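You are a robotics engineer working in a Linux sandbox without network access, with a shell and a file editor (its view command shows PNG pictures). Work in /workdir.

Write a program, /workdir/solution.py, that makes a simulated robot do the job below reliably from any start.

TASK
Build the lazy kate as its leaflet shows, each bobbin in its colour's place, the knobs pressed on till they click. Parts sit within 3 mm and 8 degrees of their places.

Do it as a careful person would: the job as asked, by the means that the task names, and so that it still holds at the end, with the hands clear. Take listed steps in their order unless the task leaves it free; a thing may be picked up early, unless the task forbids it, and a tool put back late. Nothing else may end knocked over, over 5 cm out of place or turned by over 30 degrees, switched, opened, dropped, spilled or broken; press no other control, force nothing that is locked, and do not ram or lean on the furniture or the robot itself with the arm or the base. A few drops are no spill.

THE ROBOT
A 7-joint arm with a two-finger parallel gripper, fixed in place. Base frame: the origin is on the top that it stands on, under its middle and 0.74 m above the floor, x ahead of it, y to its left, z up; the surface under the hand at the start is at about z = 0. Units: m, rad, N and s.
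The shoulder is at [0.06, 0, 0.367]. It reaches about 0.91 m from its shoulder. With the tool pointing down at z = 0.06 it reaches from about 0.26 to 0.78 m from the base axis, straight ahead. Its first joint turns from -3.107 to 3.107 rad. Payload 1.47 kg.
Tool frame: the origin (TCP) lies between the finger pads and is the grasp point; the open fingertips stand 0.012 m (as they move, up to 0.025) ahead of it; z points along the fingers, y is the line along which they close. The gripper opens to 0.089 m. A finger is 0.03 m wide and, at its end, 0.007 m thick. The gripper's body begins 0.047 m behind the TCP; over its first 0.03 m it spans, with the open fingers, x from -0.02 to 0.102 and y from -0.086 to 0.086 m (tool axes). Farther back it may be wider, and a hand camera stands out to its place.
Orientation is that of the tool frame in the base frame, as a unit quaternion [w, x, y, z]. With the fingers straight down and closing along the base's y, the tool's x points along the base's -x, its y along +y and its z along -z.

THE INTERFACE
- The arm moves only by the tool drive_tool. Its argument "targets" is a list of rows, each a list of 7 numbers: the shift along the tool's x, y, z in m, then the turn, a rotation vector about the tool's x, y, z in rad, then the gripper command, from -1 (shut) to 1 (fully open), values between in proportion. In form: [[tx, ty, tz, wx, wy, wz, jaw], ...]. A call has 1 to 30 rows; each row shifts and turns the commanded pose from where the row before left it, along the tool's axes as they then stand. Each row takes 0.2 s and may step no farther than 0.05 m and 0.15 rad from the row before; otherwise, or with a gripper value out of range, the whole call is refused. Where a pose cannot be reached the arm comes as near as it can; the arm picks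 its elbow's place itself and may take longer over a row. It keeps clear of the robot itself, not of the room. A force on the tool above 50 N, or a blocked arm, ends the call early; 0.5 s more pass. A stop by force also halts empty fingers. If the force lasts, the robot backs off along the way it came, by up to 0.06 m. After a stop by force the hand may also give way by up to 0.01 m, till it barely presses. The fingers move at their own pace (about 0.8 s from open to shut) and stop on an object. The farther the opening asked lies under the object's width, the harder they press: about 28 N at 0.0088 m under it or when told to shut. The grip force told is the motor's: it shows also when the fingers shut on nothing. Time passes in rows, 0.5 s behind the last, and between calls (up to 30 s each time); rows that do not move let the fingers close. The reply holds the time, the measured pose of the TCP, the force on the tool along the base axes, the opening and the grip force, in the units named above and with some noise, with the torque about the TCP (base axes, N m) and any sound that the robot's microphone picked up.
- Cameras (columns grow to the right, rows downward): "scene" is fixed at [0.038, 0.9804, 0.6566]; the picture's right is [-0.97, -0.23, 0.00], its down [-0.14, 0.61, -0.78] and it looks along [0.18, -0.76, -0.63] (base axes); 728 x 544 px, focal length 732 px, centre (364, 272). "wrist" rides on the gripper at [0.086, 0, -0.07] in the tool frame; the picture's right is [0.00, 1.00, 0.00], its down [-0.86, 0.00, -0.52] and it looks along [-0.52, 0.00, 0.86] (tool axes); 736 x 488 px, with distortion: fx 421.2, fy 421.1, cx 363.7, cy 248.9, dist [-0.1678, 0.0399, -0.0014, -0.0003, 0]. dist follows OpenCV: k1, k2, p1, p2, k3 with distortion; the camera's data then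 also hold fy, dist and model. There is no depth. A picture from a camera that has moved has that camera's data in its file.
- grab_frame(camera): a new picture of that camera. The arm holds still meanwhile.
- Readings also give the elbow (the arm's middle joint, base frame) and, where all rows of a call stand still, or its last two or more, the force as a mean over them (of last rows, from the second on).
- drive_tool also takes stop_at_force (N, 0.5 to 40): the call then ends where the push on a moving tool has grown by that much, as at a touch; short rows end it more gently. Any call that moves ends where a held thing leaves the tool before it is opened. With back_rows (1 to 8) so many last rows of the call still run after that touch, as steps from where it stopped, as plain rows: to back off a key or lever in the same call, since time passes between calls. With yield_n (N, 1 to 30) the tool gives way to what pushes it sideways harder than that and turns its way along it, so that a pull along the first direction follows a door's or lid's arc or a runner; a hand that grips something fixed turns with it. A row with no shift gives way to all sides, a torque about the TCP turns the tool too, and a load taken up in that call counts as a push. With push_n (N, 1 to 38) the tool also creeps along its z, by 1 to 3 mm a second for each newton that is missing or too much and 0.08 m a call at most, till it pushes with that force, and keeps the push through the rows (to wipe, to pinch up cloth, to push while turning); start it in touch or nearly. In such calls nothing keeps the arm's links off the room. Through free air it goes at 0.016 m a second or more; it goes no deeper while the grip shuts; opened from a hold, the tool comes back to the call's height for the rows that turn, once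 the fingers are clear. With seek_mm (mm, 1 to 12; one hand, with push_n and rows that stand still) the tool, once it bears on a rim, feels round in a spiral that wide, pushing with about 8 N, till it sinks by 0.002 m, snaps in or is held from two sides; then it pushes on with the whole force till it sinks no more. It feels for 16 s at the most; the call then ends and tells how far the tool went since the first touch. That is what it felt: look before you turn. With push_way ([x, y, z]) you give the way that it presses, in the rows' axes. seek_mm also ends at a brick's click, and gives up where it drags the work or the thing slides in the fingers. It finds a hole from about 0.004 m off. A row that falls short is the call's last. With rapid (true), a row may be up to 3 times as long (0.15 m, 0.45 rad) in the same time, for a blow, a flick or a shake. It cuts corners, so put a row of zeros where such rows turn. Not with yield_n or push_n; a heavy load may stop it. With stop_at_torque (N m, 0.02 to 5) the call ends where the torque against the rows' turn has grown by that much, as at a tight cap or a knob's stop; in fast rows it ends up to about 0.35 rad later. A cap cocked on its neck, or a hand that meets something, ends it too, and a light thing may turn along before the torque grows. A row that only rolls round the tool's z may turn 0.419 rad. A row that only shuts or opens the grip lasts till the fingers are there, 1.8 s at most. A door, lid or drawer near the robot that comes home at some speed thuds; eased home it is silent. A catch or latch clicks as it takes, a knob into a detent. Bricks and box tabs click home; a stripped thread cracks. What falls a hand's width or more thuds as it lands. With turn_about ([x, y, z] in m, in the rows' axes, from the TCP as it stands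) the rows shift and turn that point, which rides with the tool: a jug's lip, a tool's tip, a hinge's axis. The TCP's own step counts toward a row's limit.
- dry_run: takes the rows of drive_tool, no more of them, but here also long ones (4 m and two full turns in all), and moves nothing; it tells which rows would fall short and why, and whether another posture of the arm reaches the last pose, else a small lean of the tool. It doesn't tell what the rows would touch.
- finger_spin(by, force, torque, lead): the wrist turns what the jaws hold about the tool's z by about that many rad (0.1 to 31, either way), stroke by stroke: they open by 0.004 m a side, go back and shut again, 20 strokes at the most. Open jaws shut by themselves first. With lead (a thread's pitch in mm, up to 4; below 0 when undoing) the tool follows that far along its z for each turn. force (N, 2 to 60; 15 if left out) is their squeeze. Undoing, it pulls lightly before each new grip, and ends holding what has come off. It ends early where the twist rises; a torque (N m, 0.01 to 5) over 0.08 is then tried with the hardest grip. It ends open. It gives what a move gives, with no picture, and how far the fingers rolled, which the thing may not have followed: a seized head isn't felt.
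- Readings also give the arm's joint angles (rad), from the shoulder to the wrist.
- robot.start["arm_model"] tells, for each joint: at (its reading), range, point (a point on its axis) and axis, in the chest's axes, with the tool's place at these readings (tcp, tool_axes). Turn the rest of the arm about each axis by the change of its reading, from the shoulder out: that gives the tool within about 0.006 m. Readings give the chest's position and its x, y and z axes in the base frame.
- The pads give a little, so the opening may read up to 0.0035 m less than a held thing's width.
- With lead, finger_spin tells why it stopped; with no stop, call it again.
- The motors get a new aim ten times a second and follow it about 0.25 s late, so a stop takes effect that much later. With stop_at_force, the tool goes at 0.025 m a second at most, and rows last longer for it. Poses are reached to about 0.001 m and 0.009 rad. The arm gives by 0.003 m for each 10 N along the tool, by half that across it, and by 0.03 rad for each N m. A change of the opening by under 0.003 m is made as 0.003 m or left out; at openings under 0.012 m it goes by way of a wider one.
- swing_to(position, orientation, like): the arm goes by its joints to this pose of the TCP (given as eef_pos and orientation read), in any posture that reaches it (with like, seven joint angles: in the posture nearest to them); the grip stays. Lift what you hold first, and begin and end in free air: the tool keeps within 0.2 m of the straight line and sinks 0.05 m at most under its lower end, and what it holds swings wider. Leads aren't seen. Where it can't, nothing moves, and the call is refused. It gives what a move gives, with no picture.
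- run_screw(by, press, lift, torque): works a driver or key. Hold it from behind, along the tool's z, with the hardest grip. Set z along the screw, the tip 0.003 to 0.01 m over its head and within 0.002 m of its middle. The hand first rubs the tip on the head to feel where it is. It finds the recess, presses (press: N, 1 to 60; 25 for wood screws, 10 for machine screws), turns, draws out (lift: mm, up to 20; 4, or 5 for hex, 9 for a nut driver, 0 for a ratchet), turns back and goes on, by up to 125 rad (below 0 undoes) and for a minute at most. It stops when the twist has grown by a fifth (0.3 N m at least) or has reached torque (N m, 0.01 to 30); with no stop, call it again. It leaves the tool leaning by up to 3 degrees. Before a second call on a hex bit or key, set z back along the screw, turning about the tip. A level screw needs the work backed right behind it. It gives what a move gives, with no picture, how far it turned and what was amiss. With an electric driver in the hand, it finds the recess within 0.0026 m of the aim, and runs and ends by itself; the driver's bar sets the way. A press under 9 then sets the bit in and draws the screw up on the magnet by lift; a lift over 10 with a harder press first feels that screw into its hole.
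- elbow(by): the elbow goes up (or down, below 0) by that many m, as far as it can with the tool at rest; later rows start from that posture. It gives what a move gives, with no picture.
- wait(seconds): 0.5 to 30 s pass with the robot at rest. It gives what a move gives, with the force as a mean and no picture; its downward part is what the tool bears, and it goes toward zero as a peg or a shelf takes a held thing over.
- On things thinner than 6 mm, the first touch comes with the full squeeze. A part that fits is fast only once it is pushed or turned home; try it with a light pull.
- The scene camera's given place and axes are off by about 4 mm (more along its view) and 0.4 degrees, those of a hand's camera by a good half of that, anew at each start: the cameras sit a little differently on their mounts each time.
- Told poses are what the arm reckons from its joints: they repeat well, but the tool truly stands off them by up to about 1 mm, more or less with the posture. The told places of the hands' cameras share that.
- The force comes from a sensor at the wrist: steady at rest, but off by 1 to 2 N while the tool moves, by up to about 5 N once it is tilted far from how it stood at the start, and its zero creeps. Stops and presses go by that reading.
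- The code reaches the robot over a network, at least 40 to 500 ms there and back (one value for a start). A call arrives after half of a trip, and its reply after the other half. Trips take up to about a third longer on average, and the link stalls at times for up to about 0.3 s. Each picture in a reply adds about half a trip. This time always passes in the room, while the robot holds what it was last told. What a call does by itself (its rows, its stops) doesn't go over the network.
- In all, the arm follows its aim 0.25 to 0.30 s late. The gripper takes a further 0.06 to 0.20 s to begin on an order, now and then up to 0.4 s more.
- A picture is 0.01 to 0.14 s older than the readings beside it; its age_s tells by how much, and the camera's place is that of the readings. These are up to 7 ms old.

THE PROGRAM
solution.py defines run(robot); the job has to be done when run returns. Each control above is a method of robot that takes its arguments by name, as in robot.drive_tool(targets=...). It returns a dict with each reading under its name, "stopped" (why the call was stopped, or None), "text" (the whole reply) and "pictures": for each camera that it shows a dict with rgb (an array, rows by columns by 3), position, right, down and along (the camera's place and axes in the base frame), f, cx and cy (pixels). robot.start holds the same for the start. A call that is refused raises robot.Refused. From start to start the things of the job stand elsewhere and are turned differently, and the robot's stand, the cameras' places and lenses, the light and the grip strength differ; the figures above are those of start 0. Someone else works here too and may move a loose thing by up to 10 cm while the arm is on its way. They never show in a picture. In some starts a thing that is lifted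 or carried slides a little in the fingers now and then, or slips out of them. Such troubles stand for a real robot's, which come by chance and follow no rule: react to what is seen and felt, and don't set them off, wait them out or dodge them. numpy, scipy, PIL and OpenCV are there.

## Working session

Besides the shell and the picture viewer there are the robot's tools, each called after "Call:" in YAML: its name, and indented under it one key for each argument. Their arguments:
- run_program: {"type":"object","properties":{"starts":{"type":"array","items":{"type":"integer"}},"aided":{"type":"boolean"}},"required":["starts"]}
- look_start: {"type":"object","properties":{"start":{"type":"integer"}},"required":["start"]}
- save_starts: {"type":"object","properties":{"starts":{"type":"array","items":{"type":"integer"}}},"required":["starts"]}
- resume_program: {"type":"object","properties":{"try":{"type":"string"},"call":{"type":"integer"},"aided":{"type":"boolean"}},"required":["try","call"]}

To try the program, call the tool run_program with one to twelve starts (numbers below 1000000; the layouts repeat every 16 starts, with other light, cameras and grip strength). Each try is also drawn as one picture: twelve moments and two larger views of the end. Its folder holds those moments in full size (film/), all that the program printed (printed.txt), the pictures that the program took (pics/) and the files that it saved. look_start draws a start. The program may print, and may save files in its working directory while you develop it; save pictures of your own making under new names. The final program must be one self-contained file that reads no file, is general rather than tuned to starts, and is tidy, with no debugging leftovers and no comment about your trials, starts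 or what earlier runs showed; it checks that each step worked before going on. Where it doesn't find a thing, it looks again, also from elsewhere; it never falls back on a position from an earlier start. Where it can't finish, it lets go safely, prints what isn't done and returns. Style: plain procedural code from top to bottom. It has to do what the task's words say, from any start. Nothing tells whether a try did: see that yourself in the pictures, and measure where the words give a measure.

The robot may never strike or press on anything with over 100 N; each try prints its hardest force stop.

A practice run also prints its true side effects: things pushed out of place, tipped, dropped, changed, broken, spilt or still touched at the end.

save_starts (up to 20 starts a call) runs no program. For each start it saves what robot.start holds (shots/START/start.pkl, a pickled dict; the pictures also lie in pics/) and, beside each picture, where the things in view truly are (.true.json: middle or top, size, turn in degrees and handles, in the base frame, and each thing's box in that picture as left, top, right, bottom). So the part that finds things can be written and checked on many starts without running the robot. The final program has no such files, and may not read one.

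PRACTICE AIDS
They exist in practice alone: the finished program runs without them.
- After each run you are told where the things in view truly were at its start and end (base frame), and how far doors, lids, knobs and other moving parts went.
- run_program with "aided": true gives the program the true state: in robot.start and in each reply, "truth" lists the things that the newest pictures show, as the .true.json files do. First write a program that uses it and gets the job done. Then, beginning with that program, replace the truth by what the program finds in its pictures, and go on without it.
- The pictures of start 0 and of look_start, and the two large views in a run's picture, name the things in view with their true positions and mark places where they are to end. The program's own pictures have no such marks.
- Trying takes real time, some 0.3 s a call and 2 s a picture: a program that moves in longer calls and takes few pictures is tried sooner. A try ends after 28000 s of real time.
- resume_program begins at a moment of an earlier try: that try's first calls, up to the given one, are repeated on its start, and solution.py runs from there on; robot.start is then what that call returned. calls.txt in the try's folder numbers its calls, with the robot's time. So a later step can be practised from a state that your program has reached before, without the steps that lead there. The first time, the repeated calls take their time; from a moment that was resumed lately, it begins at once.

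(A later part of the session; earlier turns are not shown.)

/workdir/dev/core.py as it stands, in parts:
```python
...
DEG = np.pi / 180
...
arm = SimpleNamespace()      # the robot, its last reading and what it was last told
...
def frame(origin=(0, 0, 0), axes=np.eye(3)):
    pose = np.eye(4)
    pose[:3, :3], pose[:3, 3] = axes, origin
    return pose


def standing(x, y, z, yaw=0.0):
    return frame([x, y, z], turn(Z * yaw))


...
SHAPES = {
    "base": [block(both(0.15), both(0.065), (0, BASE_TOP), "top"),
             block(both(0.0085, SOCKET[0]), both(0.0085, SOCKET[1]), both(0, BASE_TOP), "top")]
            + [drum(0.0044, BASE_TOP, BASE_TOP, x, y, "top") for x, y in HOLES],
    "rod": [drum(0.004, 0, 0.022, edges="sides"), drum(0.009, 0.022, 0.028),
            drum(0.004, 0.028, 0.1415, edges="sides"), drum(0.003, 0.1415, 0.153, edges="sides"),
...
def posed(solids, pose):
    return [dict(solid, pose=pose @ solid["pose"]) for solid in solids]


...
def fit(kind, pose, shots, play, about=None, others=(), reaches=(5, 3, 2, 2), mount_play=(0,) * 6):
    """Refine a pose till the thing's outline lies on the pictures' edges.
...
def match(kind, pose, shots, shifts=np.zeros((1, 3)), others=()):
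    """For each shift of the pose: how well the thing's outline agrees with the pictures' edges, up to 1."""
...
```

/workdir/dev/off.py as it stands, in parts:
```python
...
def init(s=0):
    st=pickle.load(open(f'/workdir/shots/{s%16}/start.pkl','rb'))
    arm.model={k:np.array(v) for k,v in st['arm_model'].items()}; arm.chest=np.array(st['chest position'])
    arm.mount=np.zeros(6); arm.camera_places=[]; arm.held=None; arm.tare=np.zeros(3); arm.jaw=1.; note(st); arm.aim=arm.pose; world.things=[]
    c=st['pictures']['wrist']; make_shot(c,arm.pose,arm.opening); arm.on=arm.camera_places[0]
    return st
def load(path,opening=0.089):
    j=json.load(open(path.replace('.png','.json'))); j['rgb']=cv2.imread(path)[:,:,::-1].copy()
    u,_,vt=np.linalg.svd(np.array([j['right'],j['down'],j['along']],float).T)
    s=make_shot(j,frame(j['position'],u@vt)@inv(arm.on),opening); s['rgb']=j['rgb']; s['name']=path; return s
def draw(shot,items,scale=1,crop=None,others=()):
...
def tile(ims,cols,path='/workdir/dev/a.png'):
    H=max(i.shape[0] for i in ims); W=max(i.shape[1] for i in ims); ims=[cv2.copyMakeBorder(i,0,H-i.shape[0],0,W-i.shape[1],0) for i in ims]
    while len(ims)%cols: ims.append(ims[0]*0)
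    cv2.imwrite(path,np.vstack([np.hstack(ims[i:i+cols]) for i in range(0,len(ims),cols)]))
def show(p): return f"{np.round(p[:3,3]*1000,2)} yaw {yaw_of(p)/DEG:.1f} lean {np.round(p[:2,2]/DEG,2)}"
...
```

```bash
cd /workdir && cat src/e_plan.py src/f_handle.py src/g_job.py dev/debug.py
```

```text
# ---------------------------------------------------------------- choosing a grip

# Grips, the best first: the height on the part's axis that the pads take, how far behind the fingertips that lies,
# and the hand's turn about the part. Across the guide's ring the pads have to stay below it.
GRIPS = {"rod": [(0.12, 0.02, 0), (0.08, 0.004, 0)],
         "disc": [(0.007, 0.0055, 0), (0.007, 0.003, 0)],
         "bobbin": [(0.09, 0.018, 0), (0.06, 0.014, 0)],
         "knob": [(0.018, 0.015, 0), (0.018, 0.01, 0), (0.018, 0.005, 0), (0.012, 0.005, 0)],
         "guide": [(0.079, 0.018, 90), (0.08, 0.016, 0), (0.09, 0.008, 0), (0.07, 0.005, 90), (0.07, 0.005, 0)]}
TILTS = (0, -5, 5, -10, 10, -15, 15, -20, 20, -30, 30, -38, 38, -45, 45, -60, 60)
ASIDES = (0, -0.006, 0.006, -0.011, 0.011)       # how far from the pads' middle the part may sit
# How far short of its seat a part may be let go, to slide the rest: the palm cannot follow a disc down its rod.
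SHORT = {"rod": (0,), "disc": (0.066,), "bobbin": (0,), "knob": (0,), "guide": (0, 0.008, 0.014)}
RELEASE_GAP = 0.004


def hold_for(kind, height, depth, spin, tilt, aside):
    """The part's pose in the tool's frame for a grip."""
    axes = hand_axes(spin * DEG, tilt * DEG)
    return inv(frame(Z * height - axes @ [aside, 0, fingertip(WIDTH[kind]) - depth], axes))


def spins_of(kind):
    """The turns about its own axis that make no difference to a part."""
    return [standing(0, 0, 0, angle * DEG) for angle in range(0, 360, 180 if kind == "guide" else 15)]


def pose_cost(part, pose, hold, gap):
    """How awkward it is to bring the hand, opened by the gap, straight down to a part in this pose and up again."""
    kind, tool, floor = part["kind"], pose @ inv(hold), ground(pose[None, :3, 3])[0]
    cost = max(strain(tool), strain(shifted(tool, Z * 0.06)))
    if (cost == np.inf or carry(tool, hand_skin(WIDTH[kind]))[:, 2].min() < floor + 0.0008
            or any(norm(tool - barred) < 0.05 for barred in world.barred)):
        return np.inf
    points = carry(tool, hand_skin(WIDTH[kind] + 2 * gap))
    points[:, 2] = np.maximum(points[:, 2], floor + 0.01)
    solids, own, room = surroundings(part) + COLUMNS, solids_of([dict(part, pose=pose)]), 0.011
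    for rise in (0, 0.015, 0.04, 0.08):
        room = min(clearance(points + Z * rise, solids, room), 6 * clearance(points + Z * rise, own, 0.002))
        if room < 0.002:
            return np.inf
    return cost + ((0.011 - room) / 0.0045) ** 2


def plan_placing(part, hold, seat):
    """The best way to bring a part, held so, to a seat: cost, the part's pose there and how far short it stops."""
    options = [(pose_cost(part, shifted(seat @ spin, Z * short), hold, RELEASE_GAP) + rank / 2, seat @ spin, short)
               for spin, (rank, short) in product(spins_of(part["kind"]), enumerate(SHORT[part["kind"]]))]
    return min(options, key=lambda option: option[0])


def plan_grip(part, seat):
    """The cost, hold and fingers' gap of the best way to take a part so that it can be brought to a seat."""
    kind, best = part["kind"], (np.inf, None, None)
    options = [(rank / 2 + abs(tilt) / 8 + abs(aside) * 120, (*grip, tilt, aside))
               for (rank, grip), tilt, aside in product(enumerate(GRIPS[kind]), TILTS, ASIDES)]
    for cost, grip in sorted(options):
        if cost + 0.3 < best[0]:
            hold = hold_for(kind, *grip)
            taking = min(((pose_cost(part, part["pose"], hold @ spin, gap) + extra, hold @ spin, gap)
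                          for spin in spins_of(kind) for gap, extra in ((0.009, 0), (0.004, 0.6))),
                         key=lambda option: option[0])
            if cost + taking[0] < best[0]:
                cost += taking[0] + plan_placing(part, hold, seat)[0]
                if cost < best[0]:
                    best = (cost, *taking[1:])
    return best


# ---------------------------------------------------------------- measuring parts

def blocking(thing):
    """The solids that may hide a thing."""
    return solids_of(other for other in world.things if other is not thing and other is not arm.held
                     and norm(other["pose"][:3, 3] - thing["pose"][:3, 3]) < 0.25)


def refit(part, shots, play, reach=0.006):
    """Measure a part anew near where it is believed to be. Tells whether it is there."""
    kind, others, shifts = part["kind"], blocking(part), level_grid(reach, 0.001)
    pose = shifted(part["pose"], shifts[match(kind, part["pose"], shots, shifts, others).argmax()])
    pose = fit(kind, pose, shots, play, others=others)
    if match(kind, pose, shots, others=others)[0] < GOOD_MATCH[kind]:
        return False
    part["pose"] = pose
    return True


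def measure_hold(shots):
    """Measure how the part sits in the fingers, between whose pads it can shift and swivel."""
    kind = arm.held["kind"]
    views = [dict(shot, told=inv(shot["tool"]) @ shot["told"]) for shot in shots]
    pads = frame([0, 0, fingertip(WIDTH[kind]) - 0.012])
    hold = fit(kind, arm.hold, views, (0.001, 0.0004, 0.0005, 0.004, 0.008, 0), pads, reaches=(6, 4, 2, 2))
    arm.hold = hold
    return match(kind, hold, views)[0]


def refit_base(shots):
    base = world.base
    others = blocking(base) + (solids_of([dict(arm.held, pose=arm.pose @ arm.hold)]) if False else [])
    pose = fit("base", base["pose"], shots, (0.002, 0.002, 0, 0, 0, 0.01), others=others, reaches=(8, 4, 2, 2))
    base["pose"] = pose
    return match("base", pose, shots, others=others)[0]


# ---------------------------------------------------------------- handling

def hover_over(tool, part):
    """The tool pose raised till the fingertips are clear above the part."""
    top = skin(solids_of([part]))[:, 2].max()
    return shifted(tool, Z * (top + 0.022 - carry(tool, hand_skin(WIDTH[part["kind"]]))[:, 2].min()))


def take(part, seat):
    """Pick a part up in such a way that it can be brought to the seat."""
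    kind = part["kind"]
    cost, hold, gap = plan_grip(part, seat)
    if hold is None:
        raise Trouble(f"no grip on a {kind} was found")
    order_jaws(WIDTH[kind] + 2 * gap)
    travel(hover_over(part["pose"] @ inv(hold), part))
    if not refit(part, [snap()], (0.003, 0.003, 0, 0, 0, 0.01 * (kind == "guide"))):
        part["lost"] = True
        raise Trouble(f"a {kind} is not where it was")
    tool = part["pose"] @ inv(hold)
    drive([hover_over(tool, part)])
    if not drive([tool], 0.005, stop_at_force=6) and norm(arm.pose[:3, 3] - tool[:3, 3]) > 0.002:
        raise Trouble(f"the hand met something on its way to a {kind}")
    settle(tool)
    arm.hold = inv(arm.pose) @ part["pose"]
    arm.hold[:3, 3] -= Y * (arm.hold[1, 3])
    set_jaws(0)
    if abs(arm.opening - WIDTH[kind]) > 0.006:
        raise Trouble(f"the fingers missed a {kind}")
    arm.held = part
    drive([shifted(arm.aim, Z * 0.035)], 0.01)


def next_probe(misses):
    """The most promising offset from where the mate seems to be, given the offsets that missed it."""
    offsets = level_grid(0.006, 0.00025)
    belief = (1 + (norm(offsets, axis=1) / 0.0011) ** 2) ** -2
    for miss in misses:
        belief *= 1 - 0.9 * np.exp(-(norm(offsets - miss, axis=1) / 0.0008) ** 4)
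    return offsets[cv2.GaussianBlur(belief.reshape(2 * [int(len(belief) ** 0.5)]), (0, 0), 1.5).argmax()]


def feel_in(entry, bite):
    """Lower the held part's foot through the entry pose by bite, trying round about where it meets the rim."""
    misses = []
    for _ in range(12):
        tool = shifted(entry, next_probe(misses)) @ inv(arm.hold)
        settle(shifted(tool, Z * 0.003))
        through = drive([shifted(arm.aim, -Z * (0.003 + bite))], 0.002, stop_at_force=3)
        offset = (arm.pose @ arm.hold)[:3, 3] - entry[:3, 3]
        log("probe", through, offset * 1000, arm.force)
        if through or offset[2] < -0.0025:
            return True
        misses.append(offset * [1, 1, 0])
        drive([shifted(arm.aim, Z * 0.003)])
    return False


def press_knob():
    for step in range(12):
        note(arm.robot.drive_tool(targets=rows_along([shifted(arm.aim, -Z * 0.002)] * 3, 0.001)[0]))
        arm.aim = shifted(arm.aim, -Z * 0.002)
        log("press", (arm.pose @ arm.hold)[2, 3] * 1000, arm.force, arm.reading["text"][-200:])
        if "click" in arm.reading["text"] or arm.reading["stopped"] or arm.force[2] > 42:
            break
    drive([shifted(arm.aim, Z * (arm.pose[2, 3] - arm.aim[2, 3]))], 0.005)


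def put(part, step):
    kind = part["kind"]
    seat = seat_of(step)
    cost, pose, short = plan_placing(part, arm.hold, seat)
    spin = inv(seat) @ pose
    entry_height = BASE_TOP if kind in HOLDERS else SEAT_HEIGHT["rod"] + HEIGHT["rod"]
    tool = shifted(pose, Z * (entry_height + 0.025 - pose[2, 3])) @ inv(arm.hold)
    shots = []
    for side in (-1, 1):
        travel(shifted(tool, (tool[:3, :3] @ [-0.025, side * 0.05, 0]) * [1, 1, 0]))
        shots.append(snap())
    before = arm.hold
    score = measure_hold(shots)
    log("hold", kind, score, (arm.hold - before)[:3, 3] * 1000, turn_vector(arm.hold[:3, :3] @ before[:3, :3].T) / DEG)
    before = world.base["pose"]
    score = refit_base(shots)
    log("base", score, (world.base["pose"] - before)[:3, 3] * 1000)
    seat = seat_of(step) @ spin
    entry = shifted(seat, Z * (entry_height - seat[2, 3]))
    if kind not in HOLDERS:
        rod = world.rods[step[1]]
        rod["pose"] = seat_of(("rod", step[1]))
        found = refit(rod, shots, (0.0005, 0.0005, 0.0005, 0.02, 0.02, 0), 0.003)
        log("rod top", found, (carry(rod["pose"], Z * HEIGHT["rod"]) - entry[:3, 3]) * 1000)
        entry[:2, 3] = carry(rod["pose"], Z * HEIGHT["rod"])[:2]
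    travel(shifted(entry, Z * 0.022) @ inv(arm.hold))
    if not feel_in(entry, 0.006):
        raise Trouble("no way in")
    ok = drive([shifted(arm.aim, Z * (seat[2, 3] + short - 0.004 * (short == 0) - (arm.pose @ arm.hold)[2, 3]))], 0.005, stop_at_force=8)
    log("down", ok, ((arm.pose @ arm.hold)[:3, 3] - seat[:3, 3]) * 1000, arm.force, arm.reading["text"][-200:])
    if kind == "knob":
        press_knob()
    arm.held = None
    part.update(pose=seat, placed=True)
    set_jaws(WIDTH[kind] + 2 * RELEASE_GAP)
    log("let go", arm.reading["text"][-200:])
    drive([hover_over(arm.aim, dict(kind=kind, pose=shifted(seat, Z * max(0, 0.18 - seat[2, 3] - HEIGHT[kind]))))], 0.015)
    if kind == "rod":
        world.rods[step[1]] = part
    ok = refit(part, [snap()], (0.0005, 0.0005, 0.01, 0, 0, 0), 0)
    log("check", ok, (part["pose"] - seat)[:3, 3] * 1000)


SEAT_HEIGHT = {"rod": 0.012, "disc": 0.04, "bobbin": 0.048, "knob": 0.154, "guide": 0.012}


def seat_of(step):
    kind, place = step
    return world.base["pose"] @ frame([*(SOCKET if kind == "guide" else HOLES[place]), SEAT_HEIGHT[kind]])


# ---------------------------------------------------------------- the job

def begin(robot):
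    arm.robot, arm.held, arm.jaw = robot, None, 1.0
    arm.mount, arm.camera_places = np.zeros(6), []
    world.things, world.barred, world.rods = [], [], {}
    note(robot.start)
    arm.aim = arm.pose


def survey():
    drive([shifted(arm.pose, Z * max(0.43 - arm.pose[2, 3], 0))])
    find_base()
    colours = read_leaflet()
    for side in (-1, 1):
        find_parts(*find_tray(side))
    calibrate()
    bobbins = all_of("bobbin")
    order = min(permutations(bobbins), key=lambda order: sum(norm(hue_of(b["colour"]) - hue_of(c)) for b, c in zip(order, colours)))
    for place, bobbin in enumerate(order):
        bobbin["place"] = place
    log("colours", colours, [b["colour"] for b in order])


def run(robot):
    begin(robot)
    survey()
    steps = [(kind, place) for kind in ("rod", "disc", "bobbin", "knob") for place in range(3)] + [("guide", 0)]
    for step in steps:
        part = [p for p in all_of(step[0]) if not p.get("placed") and p.get("place", step[1]) == step[1]][0]
        log("STEP", step)
        take(part, seat_of(step))
        put(part, step)


# ---- debugging hooks (never part of the final program)
import pickle as _pickle, time as _time
_LOG = open('log.txt', 'w'); _CALLS = [0]; _SHOTS = []
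def _fmt(v):
    if isinstance(v, np.ndarray): return str(np.round(v, 2).tolist())
    if isinstance(v, (float, np.floating)): return f'{v:.2f}'
    if isinstance(v, list): return '[' + ' '.join(map(_fmt, v)) + ']'
    return str(v).replace('\n', ' ')
def log(*a):
    print(f"[{_CALLS[0]} {getattr(arm,'reading',{}).get('time_s',0):.0f}s]", *map(_fmt, a), file=_LOG, flush=True)
class _Spy:
    def __init__(s, r): s.r = r; s.start = r.start; s.Refused = r.Refused
    def __getattr__(s, n):
        def call(**k):
            _CALLS[0] += 1
            r = getattr(s.r, n)(**k)
            if r.get('truth'): arm.truth = r['truth']
            odd = {a: b for a, b in r.items() if a not in _KNOWN}
            if odd or (r.get('stopped') and 'grown' not in r['stopped'] and 'touch' not in r['stopped']): log('  !', n, r.get('stopped'), odd)
            return r
        return call
_KNOWN = {'stopped','text','time_s','eef_pos','orientation','force','torque','gripper_width','grip_force','joint angles','elbow','chest position','chest axes','truth','pictures',"joints allow a turn about the tool's z of",'mean force'}
_begin = begin
def begin(robot): _begin(_Spy(robot))
_snap = snap
def snap():
    s = _snap(); s['call'] = _CALLS[0]
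    _SHOTS.append(dict(call=_CALLS[0], opening=arm.opening, mount=arm.mount, held=arm.held and arm.held['kind'], hold=getattr(arm, 'hold', None),
                       things=[dict(t) for t in world.things], truth=getattr(arm, 'truth', None)))
    _pickle.dump(_SHOTS, open('shots.pkl', 'wb'))
    return s
_survey = survey
def survey():
    _survey(); log('mount', arm.mount * 1000)
    for t in world.things: log('  ', t['kind'], t['pose'][:3, 3] * 1000, yaw_of(t['pose']) / DEG)
```

```bash
cd /workdir && grep -n '^\[2\(5\|6\|7\|8\)[0-9] ' runs/010_start0/log.txt | cut -c1-420; cat dev/off.py
```

```text
169:[252 554s]   ! drive_tool stopped in row 5: the force on the tool changed by as much as was asked; the commanded pose now lies on the row's line, as far along as the tool got {'stopped in row 5': "the force on the tool changed by as much as was asked; the commanded pose now lies on the row's line, as far along as the tool got"}
170:[252 556s] probe False [0.34, 0.72, -0.74] [0.5, 0.1, -0.5]
171:[256 561s] probe True [-0.76, 0.02, -5.94] [0.3, -0.2, -0.6]
172:[257 561s]   ! drive_tool stopped in row 3: the force on the tool changed by as much as was asked; the commanded pose now lies on the row's line, as far along as the tool got {'stopped in row 3': "the force on the tool changed by as much as was asked; the commanded pose now lies on the row's line, as far along as the tool got"}
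173:[257 563s] down False [0.02, 0.62, 0.65] [0.4, -0.2, 0.2] [[1.0, 0.0, 0.0], [0.0, 1.0, 0.0], [0.0, 0.0, 1.0]] stopped in row 3: the force on the tool changed by as much as was asked; the commanded pose now lies on the row's line, as far along as the tool got
174:[258 564s] press 154.55 [0.28, -0.3, 3.57]  0.024] elbow: [0.0921, 0.0342, 0.661] joints allow a turn about the tool's z of: [2.967, -2.967] chest position: [0.0, -0.0002, 0.3671] chest axes: [[1.0, 0.0, 0.0], [0.0, 1.0, 0.0], [0.0, 0.0, 1.0]]
175:[259 566s] press 154.55 [-0.05, -0.61, 7.54]  [0.0921, 0.0342, 0.661] joints allow a turn about the tool's z of: [2.967, -2.967] chest position: [0.0, -0.0002, 0.3671] chest axes: [[1.0, 0.0, 0.0001], [0.0, 1.0, 0.0001], [-0.0001, -0.0001, 1.0]]
176:[260 568s] press 154.35 [-0.25, -0.68, 11.16]  [0.0919, 0.035, 0.6611] joints allow a turn about the tool's z of: [2.967, -2.967] chest position: [0.0, -0.0002, 0.3671] chest axes: [[1.0, 0.0, 0.0001], [0.0, 1.0, 0.0001], [-0.0001, -0.0001, 1.0]]
177:[261 569s] press 154.35 [-0.39, -0.97, 14.38]  [0.0919, 0.035, 0.6611] joints allow a turn about the tool's z of: [2.967, -2.967] chest position: [0.0, -0.0002, 0.3671] chest axes: [[1.0, 0.0, 0.0002], [0.0, 1.0, 0.0002], [-0.0002, -0.0002, 1.0]]
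178:[262 571s] press 153.35 [-0.12, -0.59, 15.31] 921, 0.0361, 0.6612] joints allow a turn about the tool's z of: [2.967, -2.967] chest position: [-0.0001, -0.0003, 0.3671] chest axes: [[1.0, 0.0, 0.0002], [0.0, 1.0, 0.0002], [-0.0002, -0.0002, 1.0]]
179:[263 573s] press 151.45 [-0.28, -0.65, 16.27] 929, 0.0382, 0.6602] joints allow a turn about the tool's z of: [2.967, -2.967] chest position: [-0.0001, -0.0003, 0.3671] chest axes: [[1.0, 0.0, 0.0002], [0.0, 1.0, 0.0002], [-0.0002, -0.0002, 1.0]]
180:[264 574s] press 149.65 [0.06, -0.29, 17.09] 0.093, 0.0401, 0.66] joints allow a turn about the tool's z of: [2.967, -2.967] chest position: [-0.0001, -0.0003, 0.3671] chest axes: [[1.0, 0.0, 0.0002], [0.0, 1.0, 0.0002], [-0.0002, -0.0002, 1.0]]
181:[265 574s]   ! drive_tool None {'heard': 'snap'}
182:[265 576s] press 147.65 [0.28, -0.73, 17.55]  0.6601] joints allow a turn about the tool's z of: [2.967, -2.967] chest position: [-0.0001, -0.0003, 0.3671] chest axes: [[1.0, 0.0, 0.0002], [0.0, 1.0, 0.0002], [-0.0002, -0.0002, 1.0]] heard: snap
183:[266 578s] press 146.95 [0.31, -1.44, 19.12] .0929, 0.0429, 0.66] joints allow a turn about the tool's z of: [2.967, -2.967] chest position: [-0.0001, -0.0003, 0.3671] chest axes: [[1.0, 0.0, 0.0002], [0.0, 1.0, 0.0002], [-0.0002, -0.0002, 1.0]]
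184:[267 579s] press 145.05 [0.03, -1.98, 20.78] 0931, 0.0451, 0.659] joints allow a turn about the tool's z of: [2.967, -2.967] chest position: [-0.0001, -0.0003, 0.3671] chest axes: [[1.0, 0.0, 0.0002], [0.0, 1.0, 0.0002], [-0.0002, -0.0002, 1.0]]
185:[268 581s] press 143.95 [0.23, -1.51, 20.97] 0931, 0.0451, 0.659] joints allow a turn about the tool's z of: [2.967, -2.967] chest position: [-0.0001, -0.0003, 0.3671] chest axes: [[1.0, 0.0, 0.0002], [0.0, 1.0, 0.0002], [-0.0002, -0.0002, 1.0]]
186:[269 583s] press 142.15 [0.18, -1.68, 22.15] 094, 0.0471, 0.6589] joints allow a turn about the tool's z of: [3.491, -2.967] chest position: [-0.0001, -0.0003, 0.3671] chest axes: [[1.0, 0.0, 0.0002], [0.0, 1.0, 0.0002], [-0.0002, -0.0002, 1.0]]
187:[271 586s] let go , 0.002] elbow: [0.0929, 0.0441, 0.66] joints allow a turn about the tool's z of: [2.967, -2.967] chest position: [0.0, -0.0002, 0.3671] chest axes: [[1.0, 0.0, 0.0], [0.0, 1.0, 0.0], [0.0, 0.0, 1.0]]
188:[273 588s]   ! grab_frame None {'taken': ''}
189:[273 588s] check True [-0.52, -0.1, -0.03]
190:[273 588s] STEP ('knob', 1)
191:[275 596s]   ! grab_frame None {'taken': ''}
192:[282 607s]   ! drive_tool None {'out of reach, approached as far as the arm can': "row 15 (row 15: the arm would meet the robot's body; short by 0.023 m and 0.052 rad)"}
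193:[283 612s]   ! grab_frame None {'taken': ''}
194:[284 612s]   ! elbow None {'out of reach, approached as far as the arm can': 'row 1'}
195:[286 616s]   ! grab_frame None {'taken': ''}
196:[286 616s] hold knob 0.75 [-0.17, -0.81, 0.26] [0.01, -0.23, -0.0]
197:[286 616s] base 0.93 [0.0, 0.32, 0.0]
198:[286 616s] rod top True [-1.12, 0.16, -0.1]
199:[287 616s]   ! elbow None {'out of reach, approached as far as the arm can': 'row 1'}
import sys,json,pickle,glob,time; sys.path.insert(0,'/workdir/dev')
from core import *
import core
def init(s=0):
    st=pickle.load(open(f'/workdir/shots/{s%16}/start.pkl','rb'))
    arm.model={k:np.array(v) for k,v in st['arm_model'].items()}; arm.chest=np.array(st['chest position'])
    arm.mount=np.zeros(6); arm.camera_places=[]; arm.held=None; arm.tare=np.zeros(3); arm.jaw=1.; note(st); arm.aim=arm.pose; world.things=[]
    c=st['pictures']['wrist']; make_shot(c,arm.pose,arm.opening); arm.on=arm.camera_places[0]
    return st
def load(path,opening=0.089):
    j=json.load(open(path.replace('.png','.json'))); j['rgb']=cv2.imread(path)[:,:,::-1].copy()
    u,_,vt=np.linalg.svd(np.array([j['right'],j['down'],j['along']],float).T)
    s=make_shot(j,frame(j['position'],u@vt)@inv(arm.on),opening); s['rgb']=j['rgb']; s['name']=path; return s
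def draw(shot,items,scale=1,crop=None,others=()):
    im=np.clip(shot['image'],0,255).astype(np.uint8)[:,:,::-1].copy()
    im=cv2.resize(im,None,fx=scale,fy=scale,interpolation=cv2.INTER_CUBIC); allp=[]
    cs,_=cv2.findContours(cv2.resize(shot['clear'],None,fx=scale,fy=scale,interpolation=0),cv2.RETR_LIST,cv2.CHAIN_APPROX_NONE); cv2.drawContours(im,cs,-1,(255,0,255),1)
    for kind,pose in items:
        p,n=outline(kind,pose,shot,others); uv=(project(shot,p)+0.5)*scale-0.5; allp.append(uv)
        for u in uv: cv2.circle(im,(int(u[0]*16),int(u[1]*16)),16,(0,255,0),-1,cv2.LINE_AA,4)
    if crop:
        a=np.vstack(allp); c=np.clip((a.min(0)+a.max(0))/2,crop/2,np.array(im.shape[1::-1])-crop/2).astype(int); im=im[c[1]-crop//2:c[1]+crop//2,c[0]-crop//2:c[0]+crop//2]
    return im
def tile(ims,cols,path='/workdir/dev/a.png'):
    H=max(i.shape[0] for i in ims); W=max(i.shape[1] for i in ims); ims=[cv2.copyMakeBorder(i,0,H-i.shape[0],0,W-i.shape[1],0) for i in ims]
    while len(ims)%cols: ims.append(ims[0]*0)
    cv2.imwrite(path,np.vstack([np.hstack(ims[i:i+cols]) for i in range(0,len(ims),cols)]))
def show(p): return f"{np.round(p[:3,3]*1000,2)} yaw {yaw_of(p)/DEG:.1f} lean {np.round(p[:2,2]/DEG,2)}"
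RUNS={int(d.split('start')[1])%16:d for d in glob.glob('/workdir/runs/00[78]_start*')}
def truth(s):
    T={}
    for f in glob.glob(f'/workdir/shots/{s%16}/pics/*.true.json'):
        for t in json.load(open(f))['things']:
            n=t['name'].split()[-1]; T[(n,tuple(t['centre']))]=dict(kind=n,pose=standing(*t['centre'][:2],t['foot_top_z'][0],t['yaw']*DEG))
    return list(T.values())
def survey_set(s):
    init(s); d=RUNS[s]; p=pickle.load(open(d+'/survey.pkl','rb')); arm.mount=p['mount']
    return p['base'],[load(f) for f in sorted(glob.glob(d+'/pics/*_wrist.png'))[1:]]
def true_world(s):
    base,sh=survey_set(s); T=truth(s); world.barred=[]
    world.things=[t for t in T if t['kind'] in HEIGHT]; world.base=add_thing('base',base)
    rods=all_of('rod'); P=np.array([r['pose'][:2,3] for r in rods]); yaw=yaw_of(rods[0]['pose'])
    add_thing('rack',standing(*P.mean(0),0,yaw)); add_thing('tray',standing(*P.mean(0),0,yaw)@frame([0,-.08,0]))
    g=all_of('guide')[0]['pose']; add_thing('holder',shifted(g,-Z*.01)); add_thing('tray',shifted(g,-Z*.01)@frame([.062,-.075,0]))
    lf=[t for t in T if t['kind']=='leaflet']
    add_thing('leaflet',lf[0]['pose']@frame([0,-0.0965,0]) if lf else base@frame([0,.175,0]))
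```

```bash
cd /workdir && ls runs runs/010_start0; cat runs/010_start0/calls.txt | sed -n '255,285p' | cut -c1-200; cat runs/010_start0/printed.txt | tail -5; cat shots/0/pics/*scene.true.json | head -c 3500
```

```text
runs:
002_start1
003_start0
004_start0
005_start0
006_start0
007_start0
007_start13
007_start2
007_start7
008_start17
008_start19
008_start20
008_start21
008_start22
008_start24
008_start25
008_start26
008_start27
008_start28
008_start30
008_start31
009_start5
010_start0

runs/010_start0:
calls.txt
film
film.png
log.txt
pics
printed.txt
shots.pkl
solution.py
255 559.2 s drive_tool
256 561.0 s drive_tool
257 562.7 s drive_tool
258 564.4 s drive_tool
259 566.0 s drive_tool
260 567.7 s drive_tool
261 569.3 s drive_tool
262 571.0 s drive_tool
263 572.7 s drive_tool
264 574.4 s drive_tool
265 576.0 s drive_tool
266 577.6 s drive_tool
267 579.3 s drive_tool
268 581.0 s drive_tool
269 582.6 s drive_tool
270 584.1 s drive_tool
271 586.0 s drive_tool
272 587.6 s drive_tool
273 587.9 s grab_frame
274 595.9 s drive_tool
275 596.2 s grab_frame
276 597.5 s drive_tool
277 600.0 s drive_tool
278 601.2 s drive_tool
279 602.5 s drive_tool
280 604.5 s drive_tool
281 607.4 s drive_tool
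282 612.4 s drive_tool
283 612.7 s grab_frame
284 614.0 s elbow
285 616.1 s drive_tool
  File "solution.py", line 1059, in run
    part = [p for p in all_of(step[0]) if not p.get("placed") and p.get("place", step[1]) == step[1]][0]
           ~~~~~~~~~~~~~~~~~~~~~~~~~~~~~~~~~~~~~~~~~~~~~~~~~~~~~~~~~~~~~~~~~~~~~~~~~~~~~~~~~~~~~~~~~~^^^
IndexError: list index out of range
{"time_s": 0.0, "things": [{"name": "kate base", "centre": [0.273, 0.214, 0.017], "size": [0.3, 0.13, 0.034], "yaw": -99.0, "tilt": 0, "foot_top_z": [0.0, 0.034], "box": [229, 199, 405, 363]}, {"name": "bobbin rod", "centre": [0.383, -0.024, 0.087], "size": [0.018, 0.018, 0.154], "yaw": -90.0, "tilt": 0, "foot_top_z": [0.01, 0.164], "box": [293, 121, 304, 172]}, {"name": "leather brake disc", "centre": [0.286, -0.032, 0.01], "size": [0.044, 0.044, 0.008], "yaw": 82.0, "tilt": 0, "foot_top_z": [0.006, 0.014], "box": [343, 176, 370, 194]}, {"name": "plying bobbin", "centre": [0.374, 0.497, 0.056], "size": [0.058, 0.058, 0.1], "yaw": 43.0, "tilt": 0, "foot_top_z": [0.006, 0.106], "box": [130, 339, 199, 441]}, {"name": "bobbin rod", "centre": [0.383, -0.094, 0.087], "size": [0.018, 0.018, 0.154], "yaw": -90.0, "tilt": 0, "foot_top_z": [0.01, 0.164], "box": [305, 84, 316, 151]}, {"name": "leather brake disc", "centre": [0.223, -0.093, 0.01], "size": [0.044, 0.044, 0.008], "yaw": -88.0, "tilt": 0, "foot_top_z": [0.006, 0.014], "box": [388, 162, 414, 180]}, {"name": "plying bobbin", "centre": [0.192, 0.581, 0.056], "size": [0.058, 0.058, 0.1], "yaw": -93.0, "tilt": 0, "foot_top_z": [0.006, 0.106], "box": [269, 429, 335, 543]}, {"name": "bobbin rod", "centre": [0.383, -0.164, 0.087], "size": [0.018, 0.018, 0.154], "yaw": -90.0, "tilt": 0, "foot_top_z": [0.01, 0.164], "box": [316, 59, 326, 132]}, {"name": "leather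 brake disc", "centre": [0.303, -0.166, 0.01], "size": [0.044, 0.044, 0.008], "yaw": -90.0, "tilt": 0, "foot_top_z": [0.006, 0.014], "box": [352, 138, 377, 153]}, {"name": "plying bobbin", "centre": [0.188, 0.484, 0.056], "size": [0.058, 0.058, 0.1], "yaw": -68.0, "tilt": 0, "foot_top_z": [0.006, 0.106], "box": [304, 358, 361, 463]}, {"name": "yarn guide", "centre": [0.337, 0.609, 0.068], "size": [0.018, 0.016, 0.116], "yaw": -78.0, "tilt": 0, "foot_top_z": [0.01, 0.126], "box": [132, 430, 167, 506]}, {"name": "rod knob", "centre": [0.228, -0.029, 0.019], "size": [0.024, 0.024, 0.025], "yaw": -90.0, "tilt": 0, "foot_top_z": [0.006, 0.031], "box": [383, 177, 398, 196]}, {"name": "rod knob", "centre": [0.224, -0.155, 0.019], "size": [0.024, 0.024, 0.025], "yaw": 70.0, "tilt": 0, "foot_top_z": [0.006, 0.031], "box": [400, 141, 414, 159]}, {"name": "rod knob", "centre": [0.16, -0.213, 0.013], "size": [0.024, 0.024, 0.025], "yaw": -91.0, "tilt": 0, "foot_top_z": [0.0, 0.025], "box": [440, 133, 453, 150]}, {"name": "lazy kate tray", "centre": [0.276, 0.533, 0.015], "size": [0.23, 0.26, 0.03], "yaw": -78.0, "tilt": 0, "foot_top_z": [0.0, 0.03], "box": [91, 376, 367, 544]}, {"name": "lazy kate leaflet", "centre": [0.554, 0.222, 0.133], "size": [0.42, 0.193, 0.265], "yaw": -91.0, "tilt": 0, "foot_top_z": [0.0, 0.265], "box": [0, 26, 253, 371]}]}
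```

```bash
cd /workdir && ls runs/010_start0/pics/*wrist.png | head -30 | tr '\n' ' '; cat dev/tile.py; cat dev/t8.py; sed -n 1,40p runs/010_start0/log.txt | grep -v taken | cut -c1-160
```

```text
runs/010_start0/pics/000_wrist.png runs/010_start0/pics/003_wrist.png runs/010_start0/pics/006_wrist.png runs/010_start0/pics/009_wrist.png runs/010_start0/pics/011_wrist.png runs/010_start0/pics/014_wrist.png runs/010_start0/pics/016_wrist.png runs/010_start0/pics/019_wrist.png runs/010_start0/pics/022_wrist.png runs/010_start0/pics/025_wrist.png runs/010_start0/pics/027_wrist.png runs/010_start0/pics/031_wrist.png runs/010_start0/pics/033_wrist.png runs/010_start0/pics/036_wrist.png runs/010_start0/pics/039_wrist.png runs/010_start0/pics/043_wrist.png runs/010_start0/pics/046_wrist.png runs/010_start0/pics/050_wrist.png runs/010_start0/pics/052_wrist.png runs/010_start0/pics/056_wrist.png runs/010_start0/pics/058_wrist.png runs/010_start0/pics/061_wrist.png runs/010_start0/pics/063_wrist.png runs/010_start0/pics/066_wrist.png runs/010_start0/pics/069_wrist.png runs/010_start0/pics/071_wrist.png runs/010_start0/pics/082_wrist.png runs/010_start0/pics/084_wrist.png runs/010_start0/pics/093_wrist.png runs/010_start0/pics/096_wrist.png import sys,cv2,numpy as np
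out=sys.argv[1]; cols=int(sys.argv[2]); sc=float(sys.argv[3]); rot=int(sys.argv[4]); fs=sys.argv[5:]
ims=[]
for f in fs:
    im=cv2.imread(f)
    if rot: im=im[::-1,::-1].copy()
    im=cv2.resize(im,(int(736*sc),int(736*sc*im.shape[0]/im.shape[1])),interpolation=cv2.INTER_AREA if sc<1 else cv2.INTER_CUBIC)
    cv2.putText(im,f.split('/')[-1][:12],(5,18),0,0.6,(0,255,255),2); ims.append(im)
H=max(i.shape[0] for i in ims); ims=[cv2.copyMakeBorder(i,0,H-i.shape[0],0,0,0) for i in ims]
while len(ims)%cols: ims.append(ims[0]*0)
cv2.imwrite(out,np.vstack([np.hstack(ims[i:i+cols]) for i in range(0,len(ims),cols)]))
from off import *
for s in map(int,sys.argv[1:]):
    base,sh=survey_set(s); world.things=[dict(kind='base',pose=base)]; T=truth(s)
    t=time.process_time()
    ls=[sh[-1]]+sh[4:7]
    c=search('leaflet',[standing(0,0,0,yaw_of(base)+a*DEG) for a in range(-24,25,3)],ls,carry(base,[0,.18,0]),0.1,0.005,3)
    c=[fit('leaflet',p,ls,FLAT_PLAY,reaches=(10,6,3,2)) for p in c]
    print(s,'leaflet',round(time.process_time()-t,1),[(round(match('leaflet',p,ls)[0],2),np.round((inv(base)@p)[:2,3],3).tolist()) for p in c])
    wood=colour_at(carry(base,level_grid(.04,.01)+Z*BASE_TOP),sh[4:7])
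    for views,kinds in ((sh[7:10],('bobbin','guide')),(sh[10:13],('rod','disc','knob'))):
        t=time.process_time()
        f=scan_flat('tray',TRAY_RIM,views,np.arange(0,180,3)*DEG,3)
        c=[fit('tray',p,views,FLAT_PLAY,reaches=(6,4,2)) for _,p in f]
        print('  tray',round(time.process_time()-t,1),[(round(a,2),round(match('tray',p,views)[0],2),np.round((inv(base)@p)[:2,3],2).tolist()) for (a,_),p in zip(f,c)])
        tray=c[0]; world.things.append(dict(kind='tray',pose=tray))
        for kind in kinds:
            t=time.process_time()
            z=0.004 if kind in('rod','guide') else 0
            c=search(kind,[standing(0,0,z,yaw_of(tray))],views,tray[:3,3],0.25,0.002,7)
            out=[]
            for p in c:
                p=fit(kind,p,views,(.003,.003,0,0,0,0.1*(kind=='guide')),reaches=(3,2))
                d=min(norm(p[:2,3]-x['pose'][:2,3]) for x in T if x['kind']==kind)
                so=posed(SHAPES[kind],p); col=colour_at(skin(so[:2],0.004),views,so)
                out.append(f"{match(kind,p,views)[0]:.2f}{'*' if d<.006 else ' '}"+(f"{np.round(col/wood.mean(),1)}" if col is not None and kind in('disc','knob') else ''))
            print('    ',kind,round(time.process_time()-t,1),' '.join(out))
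[30 94s]   ! elbow None {'out of reach, approached as far as the arm can': 'row 1'}
[35 107s]   ! elbow None {'out of reach, approached as far as the arm can': 'row 1'}
[51 157s] colours [[130.67, 48.4, 42.67] [173.93, 156.69, 117.06] [54.91, 66.42, 94.72]] [[171.42, 70.81, 61.09] [189.43, 167.99, 141.19] [61.07, 77.96, 115.16]
[51 157s] mount [1.28, 1.58, -2.3, -1.7, 0.5, 0.1]
[51 157s]    base [271.26, 213.84, 0.0] -98.86
[51 157s]    leaflet [456.33, 224.32, 0.0] -91.45
[51 157s]    tray [275.54, 532.41, 0.0] 101.93
[51 157s]    bobbin [373.24, 496.74, 6.0] 101.93
[51 157s]    bobbin [187.52, 484.09, 6.0] 101.93
[51 157s]    bobbin [191.62, 581.17, 6.0] 101.93
[51 157s]    tray [302.3, -93.82, 0.0] 90.16
[51 157s]    disc [302.4, -165.85, 6.0] 90.16
[51 157s]    disc [285.07, -31.91, 6.0] 90.16
[51 157s]    disc [222.22, -93.09, 6.0] 90.16
[51 157s]    knob [223.35, -155.03, 6.0] 90.16
[51 157s]    knob [227.0, -29.05, 6.0] 90.16
```

```bash
cd /workdir && P=runs/010_start0/pics && python3 dev/tile.py dev/a.png 2 1 0 $P/027_wrist.png $P/031_wrist.png $P/033_wrist.png $P/036_wrist.png
```

```text
(no output)
```

View /workdir/dev/a.png

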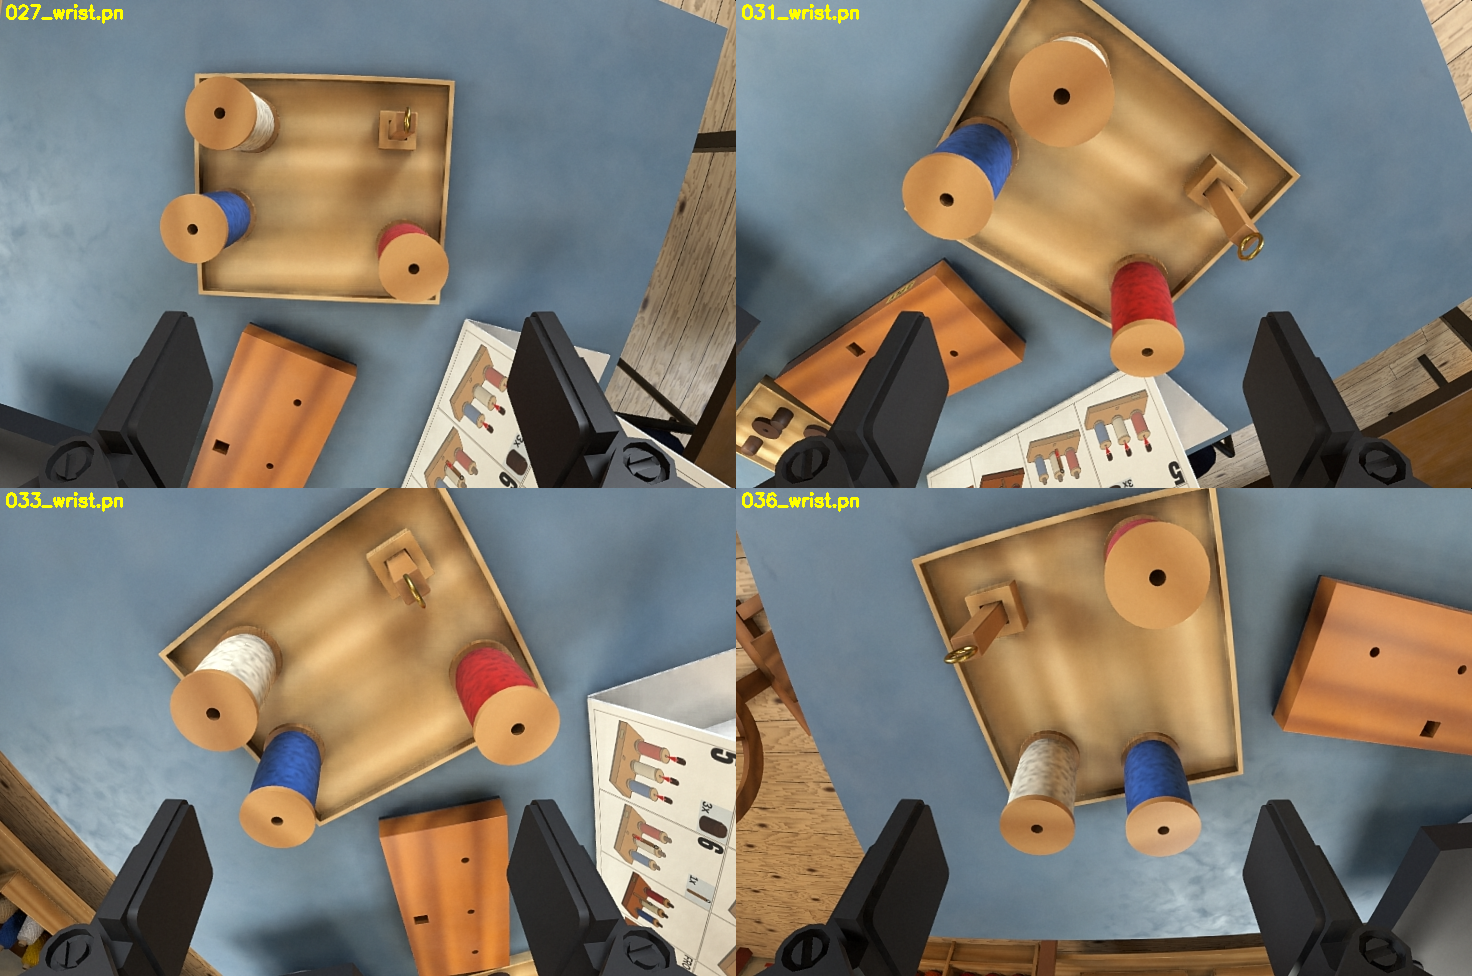

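```bash
cd /workdir && cat > dev/t12.py <<'E'
from off import *
init(0); S=pickle.load(open('/workdir/runs/010_start0/shots.pkl','rb')); arm.mount=S[30]['mount']
sh=[load(f'/workdir/runs/010_start0/pics/{n:03d}_wrist.png') for n in (25,27,31,33,36)]
g=standing(.3365,.609,0,-78*DEG)
SHAPES['gh']=SHAPES['holder']+posed(SHAPES['guide'],frame(Z*.01))
print(match('gh',g,sh))
g=fit('gh',g,sh,(.003,.003,0,0,0,.1),reaches=(3,2)); print(show(g),match('gh',g,sh),[match('gh',g,[s]) for s in sh])
tile([draw(s,[('gh',g)],4,480) for s in sh[1:]]+[draw(s,[],4)[:1,:1] for s in sh[:0]],4)
E
cd dev && python3 t12.py
```

```text
[0.5966503]
[336.04 608.7    0.  ] yaw -77.9 lean [0. 0.] [0.60329731] [array([0.57826301]), array([0.45302586]), array([0.72223937]), array([0.63625539]), array([0.63692112])]
```

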